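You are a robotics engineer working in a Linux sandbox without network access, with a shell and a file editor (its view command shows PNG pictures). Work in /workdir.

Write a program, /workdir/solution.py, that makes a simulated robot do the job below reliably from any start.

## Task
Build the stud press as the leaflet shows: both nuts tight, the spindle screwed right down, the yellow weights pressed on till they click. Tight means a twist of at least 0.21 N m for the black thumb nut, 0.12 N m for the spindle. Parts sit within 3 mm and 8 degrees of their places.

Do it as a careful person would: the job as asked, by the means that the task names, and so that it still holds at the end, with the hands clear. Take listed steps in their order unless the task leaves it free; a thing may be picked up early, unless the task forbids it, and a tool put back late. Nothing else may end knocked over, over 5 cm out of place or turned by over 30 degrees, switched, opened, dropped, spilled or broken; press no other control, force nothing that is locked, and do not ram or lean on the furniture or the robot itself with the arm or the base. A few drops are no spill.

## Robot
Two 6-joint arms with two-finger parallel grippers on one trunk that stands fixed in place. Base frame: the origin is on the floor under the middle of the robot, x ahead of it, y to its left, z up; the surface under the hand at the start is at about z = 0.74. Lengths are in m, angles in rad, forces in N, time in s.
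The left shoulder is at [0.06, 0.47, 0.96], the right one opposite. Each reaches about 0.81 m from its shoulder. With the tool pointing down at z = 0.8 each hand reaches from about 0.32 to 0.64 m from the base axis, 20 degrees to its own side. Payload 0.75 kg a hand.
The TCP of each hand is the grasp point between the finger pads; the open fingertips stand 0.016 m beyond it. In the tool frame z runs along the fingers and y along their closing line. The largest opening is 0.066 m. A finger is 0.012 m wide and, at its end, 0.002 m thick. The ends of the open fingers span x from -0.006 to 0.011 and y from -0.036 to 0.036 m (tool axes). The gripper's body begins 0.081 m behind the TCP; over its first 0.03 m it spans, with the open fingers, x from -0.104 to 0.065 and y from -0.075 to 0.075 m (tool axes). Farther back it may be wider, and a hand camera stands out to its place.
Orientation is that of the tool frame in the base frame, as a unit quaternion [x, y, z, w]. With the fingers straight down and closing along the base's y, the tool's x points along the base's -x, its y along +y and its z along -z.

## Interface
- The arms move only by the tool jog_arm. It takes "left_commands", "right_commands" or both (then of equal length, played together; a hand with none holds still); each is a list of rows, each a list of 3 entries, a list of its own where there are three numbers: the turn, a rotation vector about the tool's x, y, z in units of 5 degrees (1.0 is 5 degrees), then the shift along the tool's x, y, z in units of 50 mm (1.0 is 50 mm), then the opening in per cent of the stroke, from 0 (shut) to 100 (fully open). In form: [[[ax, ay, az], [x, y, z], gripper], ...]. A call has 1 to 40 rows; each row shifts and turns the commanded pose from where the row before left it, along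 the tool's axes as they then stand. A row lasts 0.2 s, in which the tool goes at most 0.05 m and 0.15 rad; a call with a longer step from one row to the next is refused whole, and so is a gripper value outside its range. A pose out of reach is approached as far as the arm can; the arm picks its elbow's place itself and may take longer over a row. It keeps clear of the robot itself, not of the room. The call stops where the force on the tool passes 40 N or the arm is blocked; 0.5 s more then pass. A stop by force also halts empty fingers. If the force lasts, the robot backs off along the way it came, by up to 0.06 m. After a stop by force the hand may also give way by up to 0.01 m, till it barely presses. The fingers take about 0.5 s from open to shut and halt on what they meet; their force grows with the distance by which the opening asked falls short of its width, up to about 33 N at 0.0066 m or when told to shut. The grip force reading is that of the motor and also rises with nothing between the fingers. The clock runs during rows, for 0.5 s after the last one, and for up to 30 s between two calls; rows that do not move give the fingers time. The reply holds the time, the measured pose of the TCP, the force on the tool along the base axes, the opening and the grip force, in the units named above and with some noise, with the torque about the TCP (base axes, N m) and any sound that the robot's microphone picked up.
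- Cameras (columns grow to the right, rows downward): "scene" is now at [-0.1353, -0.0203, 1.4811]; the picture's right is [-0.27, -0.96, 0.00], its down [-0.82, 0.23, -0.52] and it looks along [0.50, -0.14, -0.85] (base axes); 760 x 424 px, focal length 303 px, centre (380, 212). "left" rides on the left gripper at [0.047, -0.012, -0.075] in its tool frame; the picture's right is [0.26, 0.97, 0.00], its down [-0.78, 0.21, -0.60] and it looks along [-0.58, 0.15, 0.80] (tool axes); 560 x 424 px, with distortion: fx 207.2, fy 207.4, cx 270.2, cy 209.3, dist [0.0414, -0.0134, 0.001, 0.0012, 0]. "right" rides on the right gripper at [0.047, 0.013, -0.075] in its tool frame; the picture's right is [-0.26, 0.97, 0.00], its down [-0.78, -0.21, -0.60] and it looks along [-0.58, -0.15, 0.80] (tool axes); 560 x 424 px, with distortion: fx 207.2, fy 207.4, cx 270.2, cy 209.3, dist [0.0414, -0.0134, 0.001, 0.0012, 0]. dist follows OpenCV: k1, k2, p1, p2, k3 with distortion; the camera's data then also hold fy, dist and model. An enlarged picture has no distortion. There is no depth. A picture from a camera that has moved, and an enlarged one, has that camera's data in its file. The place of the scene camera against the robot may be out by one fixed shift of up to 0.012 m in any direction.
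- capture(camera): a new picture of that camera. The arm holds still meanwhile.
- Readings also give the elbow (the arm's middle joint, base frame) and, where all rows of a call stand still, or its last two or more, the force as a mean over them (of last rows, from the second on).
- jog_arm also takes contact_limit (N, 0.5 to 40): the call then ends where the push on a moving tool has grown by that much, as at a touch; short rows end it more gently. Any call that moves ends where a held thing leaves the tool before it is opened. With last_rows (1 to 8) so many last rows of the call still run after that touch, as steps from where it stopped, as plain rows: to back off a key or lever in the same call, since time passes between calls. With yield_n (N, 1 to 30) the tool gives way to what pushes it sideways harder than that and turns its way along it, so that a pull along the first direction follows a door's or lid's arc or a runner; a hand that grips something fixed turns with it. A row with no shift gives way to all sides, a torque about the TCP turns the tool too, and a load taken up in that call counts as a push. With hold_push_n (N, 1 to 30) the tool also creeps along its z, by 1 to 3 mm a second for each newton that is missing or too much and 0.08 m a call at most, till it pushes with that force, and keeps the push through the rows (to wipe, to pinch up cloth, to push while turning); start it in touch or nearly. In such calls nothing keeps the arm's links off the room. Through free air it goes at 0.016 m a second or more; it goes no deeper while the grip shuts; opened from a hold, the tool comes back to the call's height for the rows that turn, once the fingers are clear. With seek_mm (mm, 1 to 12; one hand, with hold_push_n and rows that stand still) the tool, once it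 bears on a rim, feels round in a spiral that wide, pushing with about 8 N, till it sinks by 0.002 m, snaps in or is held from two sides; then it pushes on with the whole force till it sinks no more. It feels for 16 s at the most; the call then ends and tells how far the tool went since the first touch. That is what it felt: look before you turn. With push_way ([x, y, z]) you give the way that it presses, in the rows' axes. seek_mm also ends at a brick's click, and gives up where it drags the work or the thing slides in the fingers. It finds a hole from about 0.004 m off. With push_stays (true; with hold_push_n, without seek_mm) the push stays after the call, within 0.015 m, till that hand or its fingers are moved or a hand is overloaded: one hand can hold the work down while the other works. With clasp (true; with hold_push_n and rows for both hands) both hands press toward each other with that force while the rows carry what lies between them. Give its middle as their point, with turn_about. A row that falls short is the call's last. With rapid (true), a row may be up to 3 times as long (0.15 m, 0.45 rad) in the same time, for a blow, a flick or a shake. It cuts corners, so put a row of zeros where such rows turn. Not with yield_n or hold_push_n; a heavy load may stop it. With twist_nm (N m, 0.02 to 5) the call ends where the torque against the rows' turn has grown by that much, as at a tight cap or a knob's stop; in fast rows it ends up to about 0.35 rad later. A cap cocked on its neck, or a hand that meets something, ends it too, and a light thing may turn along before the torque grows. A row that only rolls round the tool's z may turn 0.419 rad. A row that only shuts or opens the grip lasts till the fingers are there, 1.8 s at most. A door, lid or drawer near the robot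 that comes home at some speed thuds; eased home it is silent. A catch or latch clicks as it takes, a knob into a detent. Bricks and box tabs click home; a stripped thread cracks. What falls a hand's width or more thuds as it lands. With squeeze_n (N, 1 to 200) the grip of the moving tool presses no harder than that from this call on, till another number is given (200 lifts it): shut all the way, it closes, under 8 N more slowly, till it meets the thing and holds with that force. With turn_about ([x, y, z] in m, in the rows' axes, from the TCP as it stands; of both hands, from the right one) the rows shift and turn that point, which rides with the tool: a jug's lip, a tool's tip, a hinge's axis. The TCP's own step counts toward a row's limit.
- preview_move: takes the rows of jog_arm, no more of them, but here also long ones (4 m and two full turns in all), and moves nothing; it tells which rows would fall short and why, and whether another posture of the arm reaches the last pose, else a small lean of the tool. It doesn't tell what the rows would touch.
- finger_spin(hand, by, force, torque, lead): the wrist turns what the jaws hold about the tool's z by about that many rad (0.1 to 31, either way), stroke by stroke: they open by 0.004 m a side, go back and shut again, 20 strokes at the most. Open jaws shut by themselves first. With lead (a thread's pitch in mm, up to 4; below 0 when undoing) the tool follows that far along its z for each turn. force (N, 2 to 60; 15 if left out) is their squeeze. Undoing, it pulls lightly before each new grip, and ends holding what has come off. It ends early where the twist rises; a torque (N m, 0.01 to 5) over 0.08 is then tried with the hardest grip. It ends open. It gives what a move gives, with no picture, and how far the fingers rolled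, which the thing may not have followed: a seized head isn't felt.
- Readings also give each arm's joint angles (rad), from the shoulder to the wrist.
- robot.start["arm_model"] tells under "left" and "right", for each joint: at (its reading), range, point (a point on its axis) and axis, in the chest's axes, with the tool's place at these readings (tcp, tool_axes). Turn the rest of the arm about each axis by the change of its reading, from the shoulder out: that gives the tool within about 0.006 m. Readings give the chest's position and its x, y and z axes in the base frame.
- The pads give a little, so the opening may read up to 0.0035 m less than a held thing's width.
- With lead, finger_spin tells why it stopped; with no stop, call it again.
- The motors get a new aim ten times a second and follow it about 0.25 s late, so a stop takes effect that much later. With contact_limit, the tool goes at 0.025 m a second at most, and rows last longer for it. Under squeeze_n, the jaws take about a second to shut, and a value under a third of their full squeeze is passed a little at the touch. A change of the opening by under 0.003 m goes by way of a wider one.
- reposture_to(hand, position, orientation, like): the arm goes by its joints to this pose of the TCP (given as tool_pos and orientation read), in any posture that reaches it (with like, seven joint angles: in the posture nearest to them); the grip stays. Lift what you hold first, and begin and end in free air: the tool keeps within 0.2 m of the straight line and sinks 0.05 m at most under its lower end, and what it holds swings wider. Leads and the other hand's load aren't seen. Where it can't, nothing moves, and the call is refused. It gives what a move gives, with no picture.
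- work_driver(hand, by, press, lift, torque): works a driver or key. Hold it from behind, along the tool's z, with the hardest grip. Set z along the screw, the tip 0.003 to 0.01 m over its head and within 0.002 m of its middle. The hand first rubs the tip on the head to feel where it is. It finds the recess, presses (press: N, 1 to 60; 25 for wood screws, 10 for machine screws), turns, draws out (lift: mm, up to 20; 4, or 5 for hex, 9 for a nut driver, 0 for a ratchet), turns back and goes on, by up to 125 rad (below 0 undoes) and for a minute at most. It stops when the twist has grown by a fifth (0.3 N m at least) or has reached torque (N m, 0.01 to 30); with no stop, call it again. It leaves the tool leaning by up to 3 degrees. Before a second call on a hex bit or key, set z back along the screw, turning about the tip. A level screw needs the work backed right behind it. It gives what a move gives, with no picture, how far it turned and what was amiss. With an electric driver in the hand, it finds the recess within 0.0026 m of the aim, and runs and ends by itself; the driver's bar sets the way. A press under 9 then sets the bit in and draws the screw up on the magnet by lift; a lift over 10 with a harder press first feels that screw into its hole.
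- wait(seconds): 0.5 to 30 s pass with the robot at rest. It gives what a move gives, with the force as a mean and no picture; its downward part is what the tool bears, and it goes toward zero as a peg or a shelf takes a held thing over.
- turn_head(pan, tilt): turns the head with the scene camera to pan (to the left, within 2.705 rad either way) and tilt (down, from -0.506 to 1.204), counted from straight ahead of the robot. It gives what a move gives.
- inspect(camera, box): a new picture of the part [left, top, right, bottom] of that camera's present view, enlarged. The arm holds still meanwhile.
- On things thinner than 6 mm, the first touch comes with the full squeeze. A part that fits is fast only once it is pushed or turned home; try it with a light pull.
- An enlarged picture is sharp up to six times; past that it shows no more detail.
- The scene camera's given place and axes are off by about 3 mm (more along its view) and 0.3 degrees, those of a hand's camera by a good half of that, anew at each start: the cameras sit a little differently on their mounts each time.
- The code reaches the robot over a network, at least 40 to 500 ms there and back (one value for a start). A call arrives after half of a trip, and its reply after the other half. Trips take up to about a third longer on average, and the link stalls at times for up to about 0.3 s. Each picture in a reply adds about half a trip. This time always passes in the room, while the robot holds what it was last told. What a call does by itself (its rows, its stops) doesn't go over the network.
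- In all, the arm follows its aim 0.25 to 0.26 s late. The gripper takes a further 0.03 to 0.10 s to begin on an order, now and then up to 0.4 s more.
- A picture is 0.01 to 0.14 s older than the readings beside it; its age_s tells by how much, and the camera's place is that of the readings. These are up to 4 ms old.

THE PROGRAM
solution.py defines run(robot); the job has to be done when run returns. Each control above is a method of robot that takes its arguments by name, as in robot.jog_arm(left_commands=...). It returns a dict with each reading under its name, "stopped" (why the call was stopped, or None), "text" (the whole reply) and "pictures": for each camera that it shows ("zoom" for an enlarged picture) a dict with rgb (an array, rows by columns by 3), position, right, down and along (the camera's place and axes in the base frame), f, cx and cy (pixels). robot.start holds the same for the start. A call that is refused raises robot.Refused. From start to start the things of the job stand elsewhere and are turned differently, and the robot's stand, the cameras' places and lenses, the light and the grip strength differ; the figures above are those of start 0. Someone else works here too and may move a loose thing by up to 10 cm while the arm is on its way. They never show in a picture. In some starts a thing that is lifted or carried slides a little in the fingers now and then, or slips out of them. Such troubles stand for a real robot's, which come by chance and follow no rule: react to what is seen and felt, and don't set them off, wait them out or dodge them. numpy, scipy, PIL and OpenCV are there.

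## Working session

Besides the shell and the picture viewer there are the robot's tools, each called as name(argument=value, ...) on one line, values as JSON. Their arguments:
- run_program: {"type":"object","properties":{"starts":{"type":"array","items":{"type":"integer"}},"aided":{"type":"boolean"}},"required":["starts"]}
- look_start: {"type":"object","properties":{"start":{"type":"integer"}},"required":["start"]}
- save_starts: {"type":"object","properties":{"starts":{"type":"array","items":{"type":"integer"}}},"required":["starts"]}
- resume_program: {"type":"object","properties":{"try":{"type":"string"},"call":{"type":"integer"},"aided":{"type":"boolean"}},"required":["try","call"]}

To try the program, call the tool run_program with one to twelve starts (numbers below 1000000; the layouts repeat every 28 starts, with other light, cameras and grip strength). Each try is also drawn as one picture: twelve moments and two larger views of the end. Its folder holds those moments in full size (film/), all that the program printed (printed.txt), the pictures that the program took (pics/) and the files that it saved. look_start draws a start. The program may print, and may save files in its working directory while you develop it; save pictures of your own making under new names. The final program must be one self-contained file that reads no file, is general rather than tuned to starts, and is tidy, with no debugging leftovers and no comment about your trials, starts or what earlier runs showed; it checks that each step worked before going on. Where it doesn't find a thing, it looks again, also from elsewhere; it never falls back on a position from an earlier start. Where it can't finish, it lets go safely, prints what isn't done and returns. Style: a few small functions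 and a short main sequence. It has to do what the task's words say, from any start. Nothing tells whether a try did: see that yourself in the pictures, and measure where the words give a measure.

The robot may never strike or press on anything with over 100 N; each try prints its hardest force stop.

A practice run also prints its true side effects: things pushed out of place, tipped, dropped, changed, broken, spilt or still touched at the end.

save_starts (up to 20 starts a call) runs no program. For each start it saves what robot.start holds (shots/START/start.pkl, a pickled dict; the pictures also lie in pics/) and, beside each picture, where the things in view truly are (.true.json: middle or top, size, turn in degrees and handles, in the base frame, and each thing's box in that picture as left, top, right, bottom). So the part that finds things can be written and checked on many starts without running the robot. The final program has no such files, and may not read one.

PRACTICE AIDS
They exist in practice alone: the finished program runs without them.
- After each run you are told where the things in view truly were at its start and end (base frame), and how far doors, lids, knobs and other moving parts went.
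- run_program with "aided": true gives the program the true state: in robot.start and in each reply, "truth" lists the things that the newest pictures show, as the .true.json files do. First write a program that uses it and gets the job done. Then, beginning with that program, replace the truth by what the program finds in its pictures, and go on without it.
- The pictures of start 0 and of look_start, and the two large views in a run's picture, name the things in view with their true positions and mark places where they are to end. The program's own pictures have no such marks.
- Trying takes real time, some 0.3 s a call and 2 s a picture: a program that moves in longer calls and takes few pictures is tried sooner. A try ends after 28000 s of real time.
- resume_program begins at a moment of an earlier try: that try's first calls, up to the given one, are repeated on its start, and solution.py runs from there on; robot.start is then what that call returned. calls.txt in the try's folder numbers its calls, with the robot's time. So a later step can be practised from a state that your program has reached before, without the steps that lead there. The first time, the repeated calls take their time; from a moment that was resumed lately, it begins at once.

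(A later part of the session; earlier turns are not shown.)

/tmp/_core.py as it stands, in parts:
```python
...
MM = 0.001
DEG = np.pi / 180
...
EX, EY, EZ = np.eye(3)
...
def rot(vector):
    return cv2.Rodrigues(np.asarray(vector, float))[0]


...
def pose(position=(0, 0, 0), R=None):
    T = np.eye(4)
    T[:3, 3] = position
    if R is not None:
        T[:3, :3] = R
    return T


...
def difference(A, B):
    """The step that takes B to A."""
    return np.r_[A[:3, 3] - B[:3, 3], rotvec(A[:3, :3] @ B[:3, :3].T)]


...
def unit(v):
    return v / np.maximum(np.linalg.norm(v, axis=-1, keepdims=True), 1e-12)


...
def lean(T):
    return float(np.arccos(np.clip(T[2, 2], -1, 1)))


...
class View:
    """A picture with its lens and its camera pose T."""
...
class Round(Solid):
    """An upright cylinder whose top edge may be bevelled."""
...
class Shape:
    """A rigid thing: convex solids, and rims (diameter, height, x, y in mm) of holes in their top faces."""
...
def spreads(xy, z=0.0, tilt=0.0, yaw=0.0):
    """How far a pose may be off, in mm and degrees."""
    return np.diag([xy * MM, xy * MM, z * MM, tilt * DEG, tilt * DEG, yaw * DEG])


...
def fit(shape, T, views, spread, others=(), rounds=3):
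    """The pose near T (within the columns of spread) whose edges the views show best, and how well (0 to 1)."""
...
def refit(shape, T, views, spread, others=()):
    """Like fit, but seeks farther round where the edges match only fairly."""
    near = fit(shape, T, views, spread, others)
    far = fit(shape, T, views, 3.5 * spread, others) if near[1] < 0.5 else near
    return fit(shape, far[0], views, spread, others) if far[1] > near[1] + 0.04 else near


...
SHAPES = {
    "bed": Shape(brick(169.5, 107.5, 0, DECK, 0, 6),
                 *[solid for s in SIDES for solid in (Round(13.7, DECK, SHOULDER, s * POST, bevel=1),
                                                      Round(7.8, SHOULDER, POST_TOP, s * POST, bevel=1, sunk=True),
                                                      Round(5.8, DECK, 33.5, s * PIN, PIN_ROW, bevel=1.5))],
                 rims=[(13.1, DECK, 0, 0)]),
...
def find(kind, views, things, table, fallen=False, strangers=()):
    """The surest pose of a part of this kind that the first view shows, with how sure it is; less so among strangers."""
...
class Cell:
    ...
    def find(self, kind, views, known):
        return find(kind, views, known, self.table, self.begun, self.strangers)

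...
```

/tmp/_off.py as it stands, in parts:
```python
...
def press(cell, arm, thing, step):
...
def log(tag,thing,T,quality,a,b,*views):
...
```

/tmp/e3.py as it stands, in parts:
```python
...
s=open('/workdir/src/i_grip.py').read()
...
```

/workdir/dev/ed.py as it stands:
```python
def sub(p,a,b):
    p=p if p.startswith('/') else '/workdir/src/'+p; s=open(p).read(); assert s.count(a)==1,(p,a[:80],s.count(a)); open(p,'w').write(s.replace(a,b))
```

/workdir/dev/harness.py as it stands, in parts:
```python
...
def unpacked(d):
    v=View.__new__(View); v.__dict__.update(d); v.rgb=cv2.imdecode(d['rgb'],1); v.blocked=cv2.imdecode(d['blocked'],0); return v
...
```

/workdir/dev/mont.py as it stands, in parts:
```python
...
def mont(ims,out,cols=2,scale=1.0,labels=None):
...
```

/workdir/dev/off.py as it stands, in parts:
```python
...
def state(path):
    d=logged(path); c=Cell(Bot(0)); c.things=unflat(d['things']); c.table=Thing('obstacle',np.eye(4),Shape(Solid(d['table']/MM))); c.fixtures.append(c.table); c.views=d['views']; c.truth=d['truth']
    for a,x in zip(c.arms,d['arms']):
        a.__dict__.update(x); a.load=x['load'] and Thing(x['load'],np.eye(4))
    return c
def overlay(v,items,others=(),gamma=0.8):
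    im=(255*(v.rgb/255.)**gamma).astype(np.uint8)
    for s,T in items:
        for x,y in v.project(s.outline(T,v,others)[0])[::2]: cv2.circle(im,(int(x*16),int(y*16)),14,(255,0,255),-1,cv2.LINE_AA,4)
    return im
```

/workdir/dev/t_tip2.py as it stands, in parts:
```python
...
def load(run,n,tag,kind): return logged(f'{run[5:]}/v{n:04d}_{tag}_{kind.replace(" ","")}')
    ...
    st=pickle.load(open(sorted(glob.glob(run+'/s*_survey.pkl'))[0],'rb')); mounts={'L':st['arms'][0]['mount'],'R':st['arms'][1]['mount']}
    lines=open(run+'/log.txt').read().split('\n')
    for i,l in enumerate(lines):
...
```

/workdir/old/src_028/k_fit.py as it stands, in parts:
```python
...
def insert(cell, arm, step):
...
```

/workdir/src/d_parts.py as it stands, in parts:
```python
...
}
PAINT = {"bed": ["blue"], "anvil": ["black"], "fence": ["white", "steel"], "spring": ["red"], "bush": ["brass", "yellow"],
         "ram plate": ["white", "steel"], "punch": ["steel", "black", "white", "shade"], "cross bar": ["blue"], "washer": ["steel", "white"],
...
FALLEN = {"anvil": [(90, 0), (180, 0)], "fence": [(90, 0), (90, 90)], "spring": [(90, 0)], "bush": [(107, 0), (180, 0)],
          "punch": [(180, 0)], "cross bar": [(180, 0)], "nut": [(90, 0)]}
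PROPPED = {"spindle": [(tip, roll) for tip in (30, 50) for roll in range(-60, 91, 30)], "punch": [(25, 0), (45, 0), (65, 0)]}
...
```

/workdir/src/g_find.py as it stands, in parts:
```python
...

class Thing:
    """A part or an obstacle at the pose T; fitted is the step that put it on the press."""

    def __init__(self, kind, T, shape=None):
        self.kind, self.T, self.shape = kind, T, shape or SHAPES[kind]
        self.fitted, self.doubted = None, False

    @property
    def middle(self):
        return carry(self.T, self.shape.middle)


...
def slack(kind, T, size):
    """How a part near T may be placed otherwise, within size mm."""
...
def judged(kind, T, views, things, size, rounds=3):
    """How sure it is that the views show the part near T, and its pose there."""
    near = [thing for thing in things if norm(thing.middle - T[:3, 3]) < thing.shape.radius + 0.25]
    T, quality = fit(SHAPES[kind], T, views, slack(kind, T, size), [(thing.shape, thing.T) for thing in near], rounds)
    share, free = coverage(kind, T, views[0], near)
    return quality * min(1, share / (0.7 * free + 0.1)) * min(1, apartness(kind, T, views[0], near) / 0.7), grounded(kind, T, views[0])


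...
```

View /workdir/pics/m.png

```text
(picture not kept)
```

```bash
cd /workdir; sed -n 1,246p src/c_shape.py
```

```text
# ---------------------------------------------------------------- shapes, and fitting them to pictures

FAR = 25 * MM


def ring(radius, count):
    angles = np.arange(count) * 2 * np.pi / count
    return radius * np.column_stack([np.cos(angles), np.sin(angles), np.zeros(count)])


def spaced(a, b, step):
    count = int(norm(b - a) / step) + 1
    return a + (b - a) * (np.arange(count)[:, None] + 0.5) / count


class Solid:
    """A convex body, given by its corners (in mm)."""

    def __init__(self, corners):
        self.corners = np.asarray(corners, float) * MM
        hull = ConvexHull(self.corners)
        self.planes = np.unique(hull.equations.round(7), axis=0)
        self.ridges = [self.corners[np.delete(hull.simplices[k], j)] for k, j in np.argwhere(hull.neighbors >= 0)
                       if hull.neighbors[k, j] > k
                       and hull.equations[k, :3] @ hull.equations[hull.neighbors[k, j], :3] < 0.99]
        self.edge_points = [spaced(a, b, 2 * MM) for a, b in self.ridges]

    def outline(self, eye):
        return [(points, np.tile(unit(b - a), (len(points), 1)))
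                for points, (a, b) in zip(self.edge_points, self.ridges)]

    def filling(self):
        """Points spread through the body, a little inside it."""
        low, high = self.corners.min(0), self.corners.max(0)
        points = low + (high - low) * qmc.Halton(3, scramble=False).random(int(np.sort(high - low)[1:].prod() / 12e-6) + 9)
        return points[(points @ self.planes[:, :3].T + self.planes[:, 3]).max(-1) < -0.8 * MM]

    def hides(self, points, eye):
        at_points = points @ self.planes[:, :3].T + self.planes[:, 3] + 0.15 * MM
        at_eye = self.planes[:, :3] @ eye + self.planes[:, 3] + 0.15 * MM
        crossing = at_points / (at_points - at_eye + 1e-12)
        enter = np.where(at_points > at_eye, crossing, 0).max(-1).clip(0)
        leave = np.where(at_points < at_eye, crossing, 1).min(-1).clip(None, 1)
        return enter < leave


def brick(length, width, low, high, x=0, y=0):
    return Solid([(x + a * length / 2, y + b * width / 2, z) for a in (-1, 1) for b in (-1, 1) for z in (low, high)])


def circle(centre, radius):
    points = ring(radius, max(16, int(2 * np.pi * radius / (1.5 * MM))))
    return centre + points, unit(np.cross(EZ, points))


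class Round(Solid):
    """An upright cylinder whose top edge may be bevelled."""

    def __init__(self, diameter, low, high, x=0, y=0, bevel=0.0, sunk=False):
        super().__init__(np.vstack([ring(diameter / 2, 12) + (x, y, z) for z in (low, high - bevel)]
                                   + [ring(diameter / 2 - bevel, 12) + (x, y, high)]))
        self.radius, self.ends = diameter / 2 * MM, np.array([(x, y, low), (x, y, high - bevel)]) * MM
        self.circles = [circle(self.ends[1] + EZ * bevel * MM, self.radius - bevel * MM)]
        self.circles += [] if sunk else [circle(self.ends[0], self.radius)]

    def outline(self, eye):
        toward = (eye - self.ends[0]) * (1, 1, 0)
        if norm(toward) < 1.5 * self.radius:
            return self.circles
        angle, line = np.arccos(self.radius / norm(toward)), spaced(*self.ends, 1.5 * MM)
        return self.circles + [(line + rot(EZ * a) @ unit(toward) * self.radius, np.tile(EZ, (len(line), 1)))
                               for a in (angle, -angle)]


class Ball(Solid):
    def __init__(self, diameter, height):
        self.radius, self.centre = diameter / 2 * MM, EZ * height * MM
        levels = np.linspace(-height, diameter / 2 - 0.5, 6)
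        super().__init__(np.vstack([ring(np.sqrt(diameter ** 2 / 4 - z * z), 10) + EZ * (height + z) for z in levels]))

    def outline(self, eye):
        toward, sine = unit(eye - self.centre), self.radius / norm(eye - self.centre)
        across = unit(np.cross(toward, (0.6, 0.8, 0.001)))
        axes = np.array([across, np.cross(toward, across), toward])
        points, tangents = circle(EZ * self.radius * sine, self.radius * np.sqrt(1 - sine * sine))
        points = self.centre + points @ axes
        return [(points[points[:, 2] > 0], (tangents @ axes)[points[:, 2] > 0])]


class Shape:
    """A rigid thing: convex solids, and rims (diameter, height, x, y in mm) of holes in their top faces."""

    def __init__(self, *solids, rims=()):
        self.solids = solids
        self.rims = [circle(np.array([x, y, z]) * MM, d / 2 * MM) for d, z, x, y in rims]
        self.corners = np.vstack([solid.corners for solid in solids])
        self.low, self.high = self.corners.min(0), self.corners.max(0)
        self.middle = (self.low + self.high) / 2
        self.radius = np.linalg.norm(self.corners - self.middle, axis=1).max()
        self.skin = np.vstack([self.corners] + [points[::2] for solid in solids for points in solid.edge_points])
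        self.planes = np.vstack([solid.planes for solid in solids])
        self.firsts = np.cumsum([0] + [len(solid.planes) for solid in solids[:-1]])

    @cached_property
    def filling(self):
        points = np.vstack([solid.filling() for solid in self.solids])
        return points[np.linspace(0, len(points) - 1, min(len(points), 110)).astype(int)]

    @cached_property
    def halo(self):
        points = self.low - 9 * MM + (self.high - self.low + 18 * MM) * qmc.Halton(3, scramble=False).random(3000)
        return points[abs(self.distances(points) - 7 * MM) < 2 * MM][:130]

    def around(self, T, eye):
        """Points that the eye sees just outside the outline."""
        points = carry(T, self.halo)
        return points[~self.hides(T, 2 * points - eye, eye)]

    def distances(self, points):
        return np.maximum.reduceat(points @ self.planes[:, :3].T + self.planes[:, 3], self.firsts, 1).min(1)

    def distance(self, points):
        near = ((points > self.low - FAR) & (points < self.high + FAR)).all(1)
        return self.distances(points[near]).min(initial=FAR)

    def hides(self, T, points, eye):
        points, eye = carry(inverse(T), points), carry(inverse(T), eye)
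        hidden = np.zeros(len(points), bool)
        near = np.linalg.norm(np.cross(unit(points - eye), self.middle - eye), axis=1) < self.radius
        if near.any():
            hidden[near] = np.any([solid.hides(points[near], eye) for solid in self.solids], 0)
        return hidden

    def outline(self, T, view, others=()):
        """The points of the edges that the view shows, and their directions, in base axes."""
        eye = carry(inverse(T), view.eye)
        edges = self.rims + [edge for solid in self.solids for edge in solid.outline(eye)]
        points, tangents = carry(T, np.vstack([e[0] for e in edges])), np.vstack([e[1] for e in edges]) @ T[:3, :3].T
        keep = view.shows(view.project(points), 3) & (np.linalg.norm(np.cross(tangents, unit(points - view.eye)), axis=1) > 0.2)
        for shape, place in [(self, T), *others]:
            keep[keep] = ~shape.hides(place, points[keep], view.eye)
        return points[keep], tangents[keep]


class Group:
    """Things whose edges are fitted as one, at the pose of the first."""

    def __init__(self, things):
        self.members = [(thing.shape, inverse(things[0].T) @ thing.T) for thing in things]
        self.radius = things[0].shape.radius

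    def outline(self, T, view, others=()):
        placed = [(shape, T @ U) for shape, U in self.members]
        return np.hstack([shape.outline(U, view, [*others, *placed[:k], *placed[k + 1:]]) for k, (shape, U) in enumerate(placed)])


def clearance(shape, T, other, U):
    """The gap between two shapes, FAR at the most and below 0 where they overlap."""
    between = inverse(T) @ U
    middle = carry(between, other.middle)
    if norm(middle - middle.clip(shape.low, shape.high)) > other.radius + FAR:
        return FAR
    return min(shape.distance(carry(between, other.skin)), other.distance(carry(inverse(between), shape.skin)))


class Edges:
    """How sharply a view changes across the outline of a shape, at steps along each normal."""
    STEP = 0.5

    def __init__(self, shape, T, view, others, reach):
        points, tangents = shape.outline(T, view, others)
        points, tangents = points[::len(points) // 250 + 1], tangents[::len(points) // 250 + 1]
        pixels = view.project(points)
        along = unit(view.project(points + tangents * 1e-4) - pixels)
        normals = along[:, ::-1] * (1, -1)
        slopes = np.column_stack([((view.project(points + axis * 1e-4) - pixels) * normals).sum(1) / 1e-4
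                                  for axis in np.eye(3)])
        self.slopes = np.hstack([slopes, np.cross(points - T[:3, 3], slopes)])
        self.scale = np.linalg.norm(slopes, axis=1)
        half = int((reach * np.median(self.scale) if len(points) else 0) / self.STEP) + 8
        self.offsets = np.arange(-half, half + 1) * self.STEP
        spots = pixels[:, None] + normals[:, None] * self.offsets[:, None]
        change = sum(sample(view.tone, spots + (along * side + normals * 0.7)[:, None])
                     - sample(view.tone, spots + (along * side - normals * 0.7)[:, None]) for side in (-1, 0, 1))
        self.change = np.linalg.norm(change, axis=-1) / 3 * view.shows(spots)
        self.strength = self.change / (self.change + 0.15)
        self.glaring = (sample(view.rgb, spots[:, half - 3:half + 4]) > 240).all((1, 2))

    def scores(self, steps, tolerance):
        index = np.rint((steps @ self.slopes.T - self.offsets[0]) / self.STEP).astype(int)
        width = int(tolerance * np.median(self.scale) / self.STEP) * 2 + 3
        wide = cv2.blur(cv2.dilate(self.strength, np.ones((1, width), np.uint8)), (width - 2, 1))
        return wide[np.arange(len(wide)), index.clip(0, len(self.offsets) - 1)].sum(1)

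    def nearest(self, step, spread):
        """For each point the offset of the best edge near where step puts it, and that edge's strength."""
        a, b, c = self.change[:, :-2], self.change[:, 1:-1], self.change[:, 2:]
        peaks = self.offsets[1:-1] + peak_offset(a, b, c).clip(-0.5, 0.5) * self.STEP
        width = np.hypot(spread * self.scale, 0.5)[:, None]
        merit = (self.strength[:, 1:-1] * ((b >= a) & (b > c))
                 * np.exp(-0.5 * ((peaks - (self.slopes @ step)[:, None]) / width) ** 2))
        best = np.arange(len(merit)), merit.argmax(1)
        return peaks[best], merit[best]


def spreads(xy, z=0.0, tilt=0.0, yaw=0.0):
    """How far a pose may be off, in mm and degrees."""
    return np.diag([xy * MM, xy * MM, z * MM, tilt * DEG, tilt * DEG, yaw * DEG])


@lru_cache(maxsize=None)
def scatter(dimensions):
    return 2 * qmc.Halton(dimensions, scramble=False).random(100 * dimensions) - 1


def fit(shape, T, views, spread, others=(), rounds=3):
    """The pose near T (within the columns of spread) whose edges the views show best, and how well (0 to 1)."""
    spread = spread[:, abs(spread).sum(0) > 0]
    amounts, start, quality = np.zeros(spread.shape[1]), T, 0.0
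    for turn in range(rounds):
        size = 0.3 ** turn
        reach = size * (abs(spread[:3]).max() + abs(spread[3:]).max() * shape.radius) * 1.5
        edges = [e for e in (Edges(shape, T, view, others, reach) for view in views) if len(e.slopes) > 3]
        if not edges:
            return T, 0.0
        slopes, step = np.vstack([e.slopes for e in edges]) @ spread, np.zeros(len(amounts))
        for part in (1, 0.5, 0.25) if turn < 2 else ():
            trials = np.vstack([step, step + size * part * scatter(len(step))])
            step = trials[sum(e.scores(trials @ spread.T, reach * part / 16) for e in edges).argmax()]
        for width in np.array([1, 0.6, 0.35, 0.25]) * max(reach / 12, 0.7 * MM):
            offsets, weights = np.hstack([e.nearest(spread @ step, width) for e in edges])
            pull = slopes.T * weights ** 2 / 4
            step = np.linalg.solve(pull @ slopes + np.eye(len(step)), pull @ offsets - amounts)
        glaring = np.hstack([e.glaring for e in edges])
        amounts, quality = amounts + step, float(np.where(glaring, np.maximum(weights, 0.35), weights).mean())
        T = nudged(start, spread @ amounts)
    return T, quality


def refit(shape, T, views, spread, others=()):
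    """Like fit, but seeks farther round where the edges match only fairly."""
    near = fit(shape, T, views, spread, others)
    far = fit(shape, T, views, 3.5 * spread, others) if near[1] < 0.5 else near
    return fit(shape, far[0], views, spread, others) if far[1] > near[1] + 0.04 else near
```

```bash
cd /workdir; sed -n 1,45p src/b_view.py; cat dev/off.py | head -30; ls runs/0[34]*/v*_nut.pkl | sed 's/.*\/v[0-9]*_//' | sort | uniq -c; ls runs/0[234]*/s*look_nut.pkl | wc -l; sed -n 1,62p src/k_fit.py
```

```text
# ---------------------------------------------------------------- pictures and the bench map

COLOURS = {  # ranges of the logarithms of red / green, blue / green, blue / red and brightness
    "green": (-0.12, 0.085, -0.12, 0.075, -1, 1, -2, 0.6),
    "shade": (-0.12, 0.2, -0.12, 0.2, -1, 1, -2, -0.22),
    "blue": (-0.6, 0.2, 0.13, 1.2, 0.12, 2, -2, 0.5),
    "red": (0.45, 3, -0.35, 0.4, -3, 0, -2, 1),
    "yellow": (0.1, 0.55, -3, -0.4, -3, -0.6, -0.45, 1.5),
    "brass": (0.11, 0.6, -0.9, 0.06, -1.3, -0.1, -2, 0.8),
    "wood": (0.22, 0.55, -0.3, 0.03, -0.8, -0.25, -0.8, 0.8),
    "black": (0.06, 0.3, 0.05, 0.33, -0.16, 0.17, -3, -0.05),
    "steel": (0.06, 0.33, 0.04, 0.3, -0.22, 0.13, -1.1, 1.5),
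    "white": (-0.1, 0.33, -0.08, 0.33, -0.35, 0.3, 0.3, 2),
}


class View:
    """A picture with its lens and its camera pose T."""

    def __init__(self, picture):
        self.picture, self.rgb = picture, np.ascontiguousarray(picture["rgb"])
        self.T = pose(picture["position"], square_axes([picture[k] for k in ("right", "down", "along")]))
        self.focal = np.array([picture["f"], picture.get("fy", picture["f"])])
        self.centre = np.array([picture["cx"], picture["cy"]])
        self.dist = np.array(picture.get("dist", np.zeros(5)), float)
        self.size = np.array(self.rgb.shape[1::-1])
        self.blocked = np.zeros(self.rgb.shape[:2], np.uint8)

    @property
    def eye(self):
        return self.T[:3, 3]

    @cached_property
    def tone(self):
        return np.log(blur(self.rgb.astype(np.float32), 0.6) + 20)

    @cached_property
    def bench_tone(self):
        pixels = self.project(np.mgrid[0.27:0.6:0.01, -0.42:0.36:0.01, BENCH:1].reshape(3, -1).T)
        tones = sample(self.tone, pixels[self.shows(pixels)])
        return np.median(tones - tones[:, 1:2], 0) + np.median(tones[:, 1])

    @cached_property
"""offline access to logged runs"""
import sys,os; sys.path.insert(0,'/workdir'); sys.path.insert(0,'/workdir/dev')
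from lib import *
_h=open('/workdir/dev/harness.py').read(); exec(_h[_h.index('def packed'):_h.index('def said')],globals())
class Bot:
    Refused=Exception
    def __init__(s,n): s.start=pickle.load(open(f'/workdir/shots/{n}/start.pkl','rb'))
def state(path):
    d=logged(path); c=Cell(Bot(0)); c.things=unflat(d['things']); c.table=Thing('obstacle',np.eye(4),Shape(Solid(d['table']/MM))); c.fixtures.append(c.table); c.views=d['views']; c.truth=d['truth']
    for a,x in zip(c.arms,d['arms']):
        a.__dict__.update(x); a.load=x['load'] and Thing(x['load'],np.eye(4))
    return c
def overlay(v,items,others=(),gamma=0.8):
    im=(255*(v.rgb/255.)**gamma).astype(np.uint8)
    for s,T in items:
        for x,y in v.project(s.outline(T,v,others)[0])[::2]: cv2.circle(im,(int(x*16),int(y*16)),14,(255,0,255),-1,cv2.LINE_AA,4)
    return im
    183 check_load_nut.pkl
   1499 measure_nut.pkl
12


# ---------------------------------------------------------------- fitting the parts

class Step:
    """A part's seat on its base and, over that seat (mm), the rims to pass, its thread's start and its free drop."""

    def __init__(self, kind, base, seat, gates, thread=0, drop=0):
        self.kind, self.base, self.seat = kind, base, pose(np.array(seat) * MM)
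        self.gates, self.thread, self.drop = np.array(gates) * MM, thread * MM, drop * MM

    def place(self, cell):
        return cell.the(self.base).T @ self.seat

    def part(self, cell):
        return next((thing for thing in cell.built if thing.fitted is self), None)


def on_posts(kind, height, gates, **more):
    return [Step(kind, "bed", (side * POST, 0, height), gates, **more) for side in SIDES]


STEPS = [Step("anvil", "bed", (0, 0, 10.5), [11]),
         Step("fence", "bed", (0, PIN_ROW, DECK), [12], drop=3),
         *on_posts("spring", DECK, [132.5, 99.5], drop=28),
         *on_posts("bush", 66.5, [87.5, 54.5], drop=3),
         Step("ram plate", "bed", (0, 0, 71), [83, 50, 12.5], drop=5),
         Step("punch", "ram plate", (0, 0, -18), [30], drop=12),
         Step("cross bar", "bed", (0, 0, SHOULDER), [33]),
         *on_posts("washer", 135, [19], drop=8),
         *on_posts("nut", 139.5, [14.5], thread=7.7),
         Step("spindle", "cross bar", (0, 0, -16), [32], thread=28),
         *[Step("weight", "spindle", (side * ARM_PIN, 0, 71), [11.5]) for side in SIDES]]
ABOVE = 0.012
PECKS = np.vstack([np.outer([-1.5, -4, -6.5], EZ), ring(1.6, 5)[[0, 2, 4, 1, 3]] - 6.5 * EZ]) * MM
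WIDE = {"ram plate", "cross bar"}
OFFSETS = [  # where a hole is felt for, in mm along and across the finger pads
    [(0, 0), (0, 0), (0.7, 0), (-0.7, 0)], [(0, 0.8), (0, -0.8), (1.6, 0), (-1.6, 0)], [(2.6, 0), (-2.6, 0), (0, 1.4), (0, -1.4)]]


def leaving(cell, arm, thing, grip, width, step, limit=np.inf):
    """The cost of fitting a part that is held so, and how it is then turned and how far it drops."""
    place = step.place(cell)

    def cost_of(option, limit):
        turn, drop = option
        penalty = drop / 0.012 + 6 * (step.kind == "spindle" and abs(turn[1, 0]) > 0.1)
        height = step.thread + drop
        return penalty + leave(cell, arm, grip, width, raised(place @ turn, height), step.gates[0] + ABOVE - height, [thing], limit - penalty)

    drops = np.linspace(0, step.drop, 1 + min(4, int(step.drop / (2 * MM))))
    ways = sorted(turns(step.kind, np.eye(4), step.kind == "spindle"), key=lambda turn: abs(turn[1, 0]) > 0.1)
    return easiest([(turn, drop) for drop in drops for turn in ways], cost_of, limit)


def takers(cell, step, thing):
    """The arms and holds that can fit the step's part, with the cost of that, the easiest first."""
    found = [(arm, hold, leaving(cell, arm, thing, hold.grip, hold.width, step)[0])
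             for hold in holds(step.kind) if abs(hold.angle) < 55 * DEG and hold.awkward < 2 for arm in cell.arms]
    return sorted([taker for taker in found if taker[2] < np.inf], key=lambda taker: taker[2])
```

```bash
cd /workdir; cat > dev/t_collar.py <<'E'
from off import *
import json,glob,random
run='042_start54'
P=sorted([os.path.basename(p)[:-4] for p in glob.glob(f'runs/{run}/pics/*.png')],key=lambda s:int(s.split('_')[0]))[3:]
C=[l for l in [l.split() for l in open(f'runs/{run}/calls.txt')] if l[3] in('capture','inspect')]
m={int(c[0]):p for c,p in zip(C,P)}
def view(n):
    d=json.load(open(f'runs/{run}/pics/{m[n]}.json')); d['rgb']=cv2.imread(f'runs/{run}/pics/{m[n]}.png')[...,::-1]; return View(d)
OLD=SHAPES['nut']; OVER=pose(EZ*14.3*MM,rot(EX*np.pi))
def full(D=18,h=4): return Shape(Round(27.6,h,14.3,bevel=0.7),Round(D,0,h),rims=[(8.6,14.3,0,0),(8.6,0,0,0)])
def locate(n,shape,base):
    w,z=view(n-1),view(n); z.T=w.T
    ray=z.T[:3,:3]@np.r_[(z.size/2-z.centre)/z.focal,1]
    found=[]
    for dist in np.arange(0.06,0.22,0.012):
        T=pose(z.eye+unit(ray)*dist-EZ*7*MM)@base
        found.append(fit(shape,T,[z],spreads(5,6,4)))
    T,q=max(found,key=lambda f:f[1]); return fit(shape,T,[z],spreads(1,2,3)),[w,z]
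if __name__=='__main__':
    ims=[]; keep={}
    for n in (905,908,912,922,939):
        (T,q),vs=locate(n,full(),OVER); keep[n]=T,vs
        print(n,'q %.2f lean %.0f'%(q,lean(T)/DEG),{(D,h):round(fit(full(D,h),T,vs[1:],spreads(0.7,1,2))[1],2) for D in(17,17.5,18,18.5) for h in (3.5,4,4.5)})
        ims.append(cv2.resize(overlay(vs[1],[(full(),T)]),None,fx=0.6,fy=0.6))
    mont(ims,'pics/m.png',3); pickle.dump({n:T for n,(T,_) in keep.items()},open('pics/collar.pkl','wb'))
E
time ./py dev/t_collar.py 2>&1 | tail
```

```text
905 q 0.69 lean 180 {(17, 3.5): 0.48, (17, 4): 0.5, (17, 4.5): 0.51, (17.5, 3.5): 0.59, (17.5, 4): 0.6, (17.5, 4.5): 0.6, (18, 3.5): 0.68, (18, 4): 0.69, (18, 4.5): 0.69, (18.5, 3.5): 0.69, (18.5, 4): 0.7, (18.5, 4.5): 0.71}
908 q 0.54 lean 178 {(17, 3.5): 0.43, (17, 4): 0.49, (17, 4.5): 0.52, (17.5, 3.5): 0.5, (17.5, 4): 0.52, (17.5, 4.5): 0.55, (18, 3.5): 0.55, (18, 4): 0.54, (18, 4.5): 0.51, (18.5, 3.5): 0.51, (18.5, 4): 0.53, (18.5, 4.5): 0.51}
912 q 0.53 lean 178 {(17, 3.5): 0.44, (17, 4): 0.5, (17, 4.5): 0.54, (17.5, 3.5): 0.49, (17.5, 4): 0.53, (17.5, 4.5): 0.58, (18, 3.5): 0.49, (18, 4): 0.53, (18, 4.5): 0.54, (18.5, 3.5): 0.47, (18.5, 4): 0.5, (18.5, 4.5): 0.5}
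922 q 0.56 lean 178 {(17, 3.5): 0.45, (17, 4): 0.49, (17, 4.5): 0.55, (17.5, 3.5): 0.5, (17.5, 4): 0.54, (17.5, 4.5): 0.6, (18, 3.5): 0.52, (18, 4): 0.56, (18, 4.5): 0.57, (18.5, 3.5): 0.52, (18.5, 4): 0.54, (18.5, 4.5): 0.52}
939 q 0.48 lean 178 {(17, 3.5): 0.45, (17, 4): 0.45, (17, 4.5): 0.48, (17.5, 3.5): 0.48, (17.5, 4): 0.5, (17.5, 4.5): 0.51, (18, 3.5): 0.5, (18, 4): 0.48, (18, 4.5): 0.48, (18.5, 3.5): 0.46, (18.5, 4): 0.44, (18.5, 4.5): 0.43}
real	0m5.617s
user	0m5.525s
sys	0m0.128s
```

View /workdir/pics/m.png

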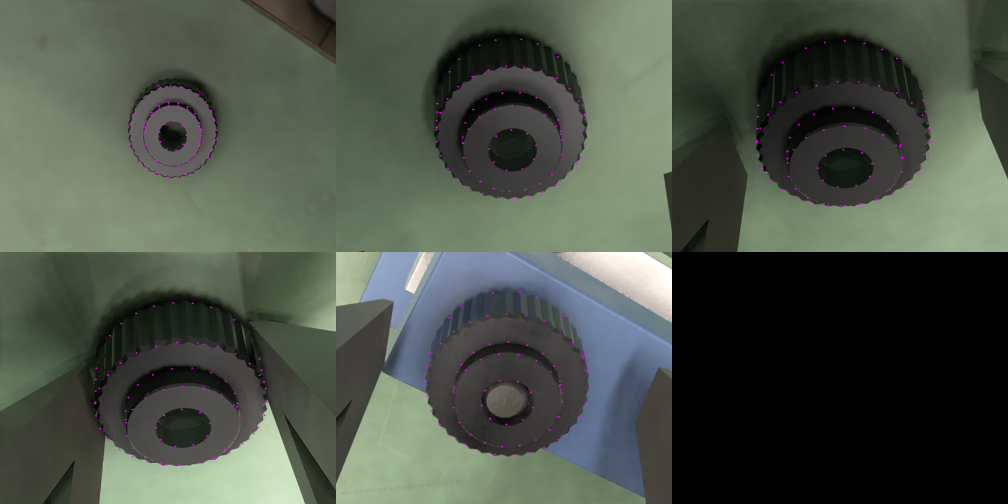

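```bash
cd /workdir; cat > dev/t_collar2.py <<'E'
from t_collar import *
FULL=full(18,4.3)
print('upside down:')
for n in (905,908,912,922,939):
    (T,q),vs=locate(n,FULL,OVER); U=T@OVER
    Uo,qo=fit(OLD,U,vs,spreads(4))
    print(n,'old upright %.2f'%qo,'full upright %.2f'%fit(FULL,Uo,vs,spreads(3))[1],'full over %.2f'%fit(FULL,Uo@OVER,vs,spreads(3))[1])
random.seed(1); fs=[f for f in glob.glob('runs/0[34]*/v*_nut.pkl') if f[5:8] in('033','034','039','041')]
random.shuffle(fs); rows=[]
bench=[];press=[]
for f in fs:
    d=pickle.load(open(f,'rb')); (bench if d['T'][2,3]<0.76 else press).append((f,d))
    if len(bench)>110: break
for f,d in bench+press[:130]:
    vs=[unpacked(v) for v in d['views']]; oth=[(SHAPES[a],b) for a,b in d['others']]
    T0,q0=refit(OLD,d['T0'],vs,d['spread'],oth); T1,q1=refit(FULL,d['T0'],vs,d['spread'],oth)
    a=fit(FULL,T0,vs,spreads(3),oth)[1]; b=fit(FULL,T0@OVER,vs,spreads(3),oth)[1]
    rows.append((d['T'][2,3]<0.76,'check' in f,q0,q1,*(difference(T1,T0)[:3]/MM),a,b,lean(T0)/DEG))
    if q1<0.33 or b>a-0.03: print(f,'%.2f %.2f | %.2f %.2f lean %.0f'%(q0,q1,a,b,lean(T0)/DEG))
R=np.array(rows,float); np.set_printoptions(precision=2,suppress=True)
for name,k in (('bench',(R[:,0]==1)&(R[:,1]==0)),('press',(R[:,0]==0)&(R[:,1]==0)),('load',R[:,1]==1)):
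    r=R[k]; pc=lambda x:np.percentile(x,[0,2,10,50,90,98,100])
    print(name,len(r),'\n q old',pc(r[:,2]),'\n q new',pc(r[:,3]),'\n dxy',pc(np.hypot(r[:,4],r[:,5])),'\n dz',pc(r[:,6]),'\n right-over',pc(r[:,7]-r[:,8]))
E
time ./py dev/t_collar2.py 2>&1 | tail -50
```

```text
upside down:
905 old upright 0.36 full upright 0.36 full over 0.54
908 old upright 0.47 full upright 0.45 full over 0.50
912 old upright 0.29 full upright 0.26 full over 0.48
922 old upright 0.31 full upright 0.30 full over 0.47
939 old upright 0.32 full upright 0.27 full over 0.43
runs/041_start34/v0916_measure_nut.pkl 0.07 0.06 | 0.06 0.06 lean 0
bench 111 
 q old [0.07 0.41 0.45 0.53 0.6  0.63 0.64] 
 q new [0.06 0.4  0.44 0.51 0.57 0.6  0.61] 
 dxy [0.01 0.01 0.01 0.04 0.32 0.76 1.21] 
 dz [-1.19 -0.58 -0.23  0.    0.    0.    0.03] 
 right-over [0.   0.13 0.19 0.23 0.29 0.31 0.32]
press 113 
 q old [0.41 0.42 0.45 0.54 0.61 0.62 0.64] 
 q new [0.4  0.41 0.45 0.53 0.59 0.6  0.62] 
 dxy [0.01 0.03 0.05 0.14 0.35 0.55 1.99] 
 dz [-3.3  -1.08 -0.57 -0.22 -0.06 -0.01  0.04] 
 right-over [0.1  0.13 0.16 0.24 0.28 0.3  0.3 ]
load 17 
 q old [0.43 0.43 0.47 0.54 0.64 0.67 0.68] 
 q new [0.44 0.45 0.47 0.55 0.62 0.66 0.67] 
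 dxy [0.11 0.12 0.22 0.66 1.05 1.15 1.17] 
 dz [-1.33 -1.29 -1.08 -0.67 -0.03  0.59  0.82] 
 right-over [0.18 0.18 0.2  0.26 0.3  0.31 0.31]
real	0m44.389s
user	0m43.800s
sys	0m0.638s
```

```bash
cd /workdir; ./py - <<'E'
import sys; sys.path.insert(0,'/workdir/dev')
from ed import sub
sub('d_parts.py','''PAINT = {"bed"''','''TIPPED_NUT = Shape(Round(27.6, 4.3, 14.3, bevel=0.7), Round(18, 0, 4.3), rims=[(8.6, z, 0, 0) for z in (0, 14.3)])
PAINT = {"bed"''')
sub('d_parts.py','"nut": [(90, 0)]}','"nut": [(90, 0), (180, 0)]}')
sub('g_find.py','''class Thing:
    """A part or an obstacle at the pose T; fitted is the step that put it on the press."""

    def __init__(self, kind, T, shape=None):
        self.kind, self.T, self.shape = kind, T, shape or SHAPES[kind]
        self.fitted, self.doubted = None, False
''','''def shape_at(kind, T):
    """A part's shape. The collar on a nut's underside shows only when the nut is tipped over."""
    return TIPPED_NUT if kind == "nut" and lean(T) > 1 else SHAPES[kind]


class Thing:
    """A part, or an obstacle with its own body, at the pose T; fitted is the step that put it on the press."""

    def __init__(self, kind, T, body=None):
        self.kind, self.T, self.body = kind, T, body
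        self.fitted, self.doubted = None, False

    @property
    def shape(self):
        return self.body or shape_at(self.kind, self.T)
''')
sub('g_find.py','T, quality = fit(SHAPES[kind], T, views, slack(kind, T, size)','T, quality = fit(shape_at(kind, T), T, views, slack(kind, T, size)')
E
grep -n "\.shape = \|\.shape, .* = " src/*.py dev/harness.py dev/virt.py; grep -n "def lean" -A3 src/a_math.py; sed -n 62,100p src/k_fit.py; sed -n 80,140p dev/virt.py; cat dev/lib.py | head -12; ls runs/0[234]*/s*look_nut.pkl
```

```text
88:def lean(T):
89-    return float(np.arccos(np.clip(T[2, 2], -1, 1)))
90-
91-

def fetch(cell, step):
    """Gets the step's part into a hand that can fit it, by way of other spots on the bench if need be."""
    for margin in (12, 20, 40, 80, 80, 80):
        loose = [thing for thing in cell.all(step.kind) if not thing.fitted]
        loose = [thing for thing in loose if on_press(cell, thing)] or loose
        if not loose:
            raise Trouble(f"no {step.kind} is to be seen")
        able = takers(cell, step, loose[0])
        if not able:
            raise Trouble(f"neither hand can bring the {step.kind} to its place")
        found = taking(cell, [(arm, thing, hold, cost) for arm, hold, cost in able for thing in loose], able[0][2] + margin)[1]
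        if found and not lying_on(cell, [found[1]]):
            pick(cell, *found)
            return found[0]
        shift(cell, loose, able)
    raise Trouble(f"the {step.kind} can't be brought into a good grip")


def sight(cell, arm, step):
    """Looks at the load and at what it goes onto, and corrects the poses of both."""
    view = check_load(cell, arm)
    wide = step.kind in WIDE
    close = arm.zoom(view, carry(step.place(cell), EZ * step.gates[0] + EX * POST * MM * wide * np.sign(step.place(cell)[:3, 0] @ -arm.tool[:3, 0])), 0.02)
    if not align(cell, arm, [view, close]):
        cell.bed.doubted = True
        raise Trouble("the bed isn't where it was")
    if step.base != "bed":
        base = cell.the(step.base)
        seat = upright(*base.fitted.place(cell)[:3, 3], heading(base.T))
        T, quality = fit(base.shape, seat, [view, close], spreads(1.2, 0.4, 0, 2), hiding(cell, arm, base))
        base.T = T if quality > 0.25 else base.T


def height_over(arm, place):
    return carried(arm)[2, 3] - place[2, 3]


def peck(arm, place, gate):
        T=upright(0,0,BENCH,(t['yaw']+{1:180,4:180,7:0}[n])*DEG)@resting('spindle',90); T[:2,3]+=(np.array(t['centre'])+off-carry(T,SHAPES['spindle'].middle))[:2]
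        sp=Thing('spindle',T); cell.things=[x for x in cell.things if not(x.kind=='obstacle' and norm((x.middle-sp.middle)[:2])<0.06)]+[sp]
        if n==7:
            p=cell.the('punch'); p.T=upright(*(np.array(tr['steel punch die'][0]['centre'])+off)[:2]); cell.things=[x for x in cell.things if not(x.kind=='obstacle' and norm((x.middle-p.middle)[:2])<0.04)]
    return cell
def logged_state(p):
    import off
    c=off.state(p); cell=Cell(Bot(0)); sol=lambda c:Shape(Solid(c/MM))
    cell.things=[Thing(t.kind,t.T,sol(t.shape.corners) if t.kind=='obstacle' else None) for t in c.things]
    for t,u in zip(cell.things,c.things): t.fitted=u.fitted and STEPS[off.STEPS.index(u.fitted)]
    cell.table=Thing('obstacle',np.eye(4),sol(c.table.shape.corners)); cell.fixtures.append(cell.table)
    for arm in cell.arms: arm.q=arm.posture(parking(arm))
    return cell
if __name__=='__main__':
  for n in [a for a in sys.argv[1:] if a!='-v']:
    S.cell=cell=layout(int(n)) if n.isdigit() else logged_state(n); n=n.replace('/','_'); S.close={}; S.time=0; S.line=f'start {n} bed({cell.bed.T[0,3]*100:.0f},{cell.bed.T[1,3]*100:.0f},{heading(cell.bed.T)/DEG:.0f}):'; S.mode=S.tag=S.target=None; S.seated=False; t0=time.time(); slow=[]
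    if os.environ.get('FALL'):
        k,*v=os.environ['FALL'].split(','); tip,roll,x,y,yaw=map(float,v); [t for t in cell.all(k) if not t.fitted][0].T=upright(x,y,BENCH,yaw*DEG)@resting(k,tip,roll)
    for step in STEPS[:int(os.environ.get('N',99))]:
        t1=time.time()
        if step.part(cell): continue
        if os.environ.get('ONLY') and step.kind not in os.environ['ONLY'] and cell.built:
            t=[t for t in cell.all(step.kind) if not t.fitted][0]; t.T,t.fitted=step.place(cell),step; continue
        try: do_step(cell,step)
        except Exception as e:
            S.line+=f' !!{step.kind}: {e}'; pickle.dump(([(t.kind,t.T,t.shape.corners if t.kind=='obstacle' else None,t.fitted and STEPS.index(t.fitted)) for t in cell.things],[(a.q,a.load and a.load.kind,a.load_pose) for a in cell.arms]),open(f'/tmp/fail{n}.pkl','wb'))
            if not isinstance(e,Trouble): S.line+='\n'+traceback.format_exc()[-700:]
            break
        if time.time()-t1>20: slow.append(f'{step.kind} {time.time()-t1:.0f}s')
    print(S.line,f'| sim {S.time:.0f}s cpu {time.time()-t0:.0f}s',slow)
    if S.close: print('    close:',', '.join(f"{'/'.join(map(str,k))} {v/MM:.1f}" for k,v in S.close.items()))
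    sys.stdout.flush()
def failed(n):
    cell=layout(n); th,ar=pickle.load(open(f'/tmp/fail{n}.pkl','rb'))
    cell.things=[Thing(k,T,None if c is None else Shape(Solid(c/MM))) for k,T,c,f in th]
    for t,x in zip(cell.things,th): t.fitted=None if x[3] is None else STEPS[x[3]]
    for a,(q,k,P) in zip(cell.arms,ar): a.q,a.load,a.load_pose=q,k and Thing(k,np.eye(4)),P
    return cell
def why(cell,thing,top=8):
    out=[]
    for arm in cell.arms:
        for hold in holds(thing.kind):
            for U in turns(thing.kind,thing.T):
                T=U@hold.entry
                if abs(T[2,1])>0.5 or T[2,2]>-0.4: continue
                q=arm.posture(T)
                if q is None: out.append((-arm.stretch(T),arm.name,round(hold.angle/DEG),'stretch %.3f'%arm.stretch(T))); continue
                g=gaps(cell,arm,q,hold.opening,[thing]); k=g.argmin(); th=(cell.besides(thing)+cell.fixtures)[k]
                out.append((g[k],arm.name,round(hold.angle/DEG),round((hold.grip@PINCH)[2,3]/MM),'lean %.0f'%(np.arccos(-T[2,2])/DEG),'side %.2f'%T[2,1],'table' if th is cell.table else th.kind,'%.1f'%(g[k]/MM),'back',arm.joints_for(T@BACK,q) is not None))
    for o in sorted(out,key=lambda o:-o[0])[:top]: print('   ',o[1:])
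import sys,glob,pickle,time; sys.path.insert(0,'/workdir/dev'); sys.path.insert(0,'/workdir')
import numpy as np
np.set_printoptions(precision=2,suppress=True,linewidth=170)
_src=''.join(open(f).read() for f in sorted(glob.glob('/workdir/src/[a-y]_*.py')))
open('/tmp/_core.py','w').write(_src)
exec(compile(_src,'/tmp/_core.py','exec'),globals())
from mont import mont
def asview(d):
    v=View.__new__(View); v.__dict__.update(d); return v
def rect(v,T,w,h,s,grid=10):
    """plane z=0 of T, w x h mm, s px/mm"""
    xs=(np.arange(int(w*s))-w*s/2)/s*MM; ys=-(np.arange(int(h*s))-h*s/2)/s*MM
runs/031_start0/s0689_look_nut.pkl
runs/031_start0/s0692_look_nut.pkl
runs/031_start1/s0885_look_nut.pkl
runs/032_start10/s1111_look_nut.pkl
runs/032_start3/s0822_look_nut.pkl
runs/033_start12/s0550_look_nut.pkl
runs/033_start17/s0083_look_nut.pkl
runs/033_start17/s0086_look_nut.pkl
runs/033_start17/s0090_look_nut.pkl
runs/033_start17/s0092_look_nut.pkl
runs/034_start19/s0820_look_nut.pkl
runs/041_start34/s0935_look_nut.pkl
```

```bash
cd /workdir; cat > dev/t_lookn.py <<'E'
from off import *
import glob
for f in sorted(glob.glob('runs/0[34]*/s*look_nut.pkl')):
    c=state(f[5:-4]); v=c.views[0]; known=[t for t in c.things if t.kind in SHAPES or t.shape.radius>0.1]
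    q,T=find('nut',[v],known,c.table,True)
    print(f[5:-13],'%.2f'%q,None if T is None else (np.round(T[:3,3]/MM),round(lean(T)/DEG)),'|',next((l[14:110] for l in open(f[:f.rindex('/')]+'/log.txt') if l.startswith('[%4d'%int(f[-17:-13])) and 'find nut' in l),''))
E
(timeout 170 ./py dev/t_lookn.py 2>&1 | tail -14) & 
(FALL=nut,180,0,0.36,-0.2,0 ONLY=nut,anvil N=13 timeout 170 ./py dev/virt.py 041_start41/s0258_survey 2>&1 | tail -8 | cut -c1-600); wait
```

```text
033_start12/s0550 0.49 (array([ 345., -237.,  740.]), 0) |     find nut hand 0.47 (array([ 344.7, -237. ,  740. ]), 0)

033_start17/s0083 0.41 (array([425., 315., 754.]), 90) |     find nut hand 0.32 (array([434., 316., 740.]), 0)

033_start17/s0086 0.23 (array([427., 349., 740.]), 0) |     find nut hand 0.27 (array([427.4, 349. , 740. ]), 0)

033_start17/s0090 0.04 (array([ 642., -266.,  754.]), 90) |     find nut hand 0.03 (array([ 431.3, -306.9,  744.5]), 0)

033_start17/s0092 0.49 (array([ 455., -184.,  740.]), 0) |     find nut hand 0.57 (array([ 455.2, -184.4,  740. ]), 0)

034_start19/s0820 0.27 (array([ 251., -125.,  754.]), 90) |     find nut hand 0.65 (array([ 254.4, -123.1,  753.8]), 90)

041_start34/s0935 0.41 (array([ 386., -215.,  740.]), 0) |     find nut hand 0.41 (array([ 385.8, -214.6,  740. ]), 0)

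start 041_start41_s0258_survey bed(31,-1,111): nutR7 nutR-142>(41,-22,lying) nutR-52 | sim 261s cpu 56s ['nut 49s']
```

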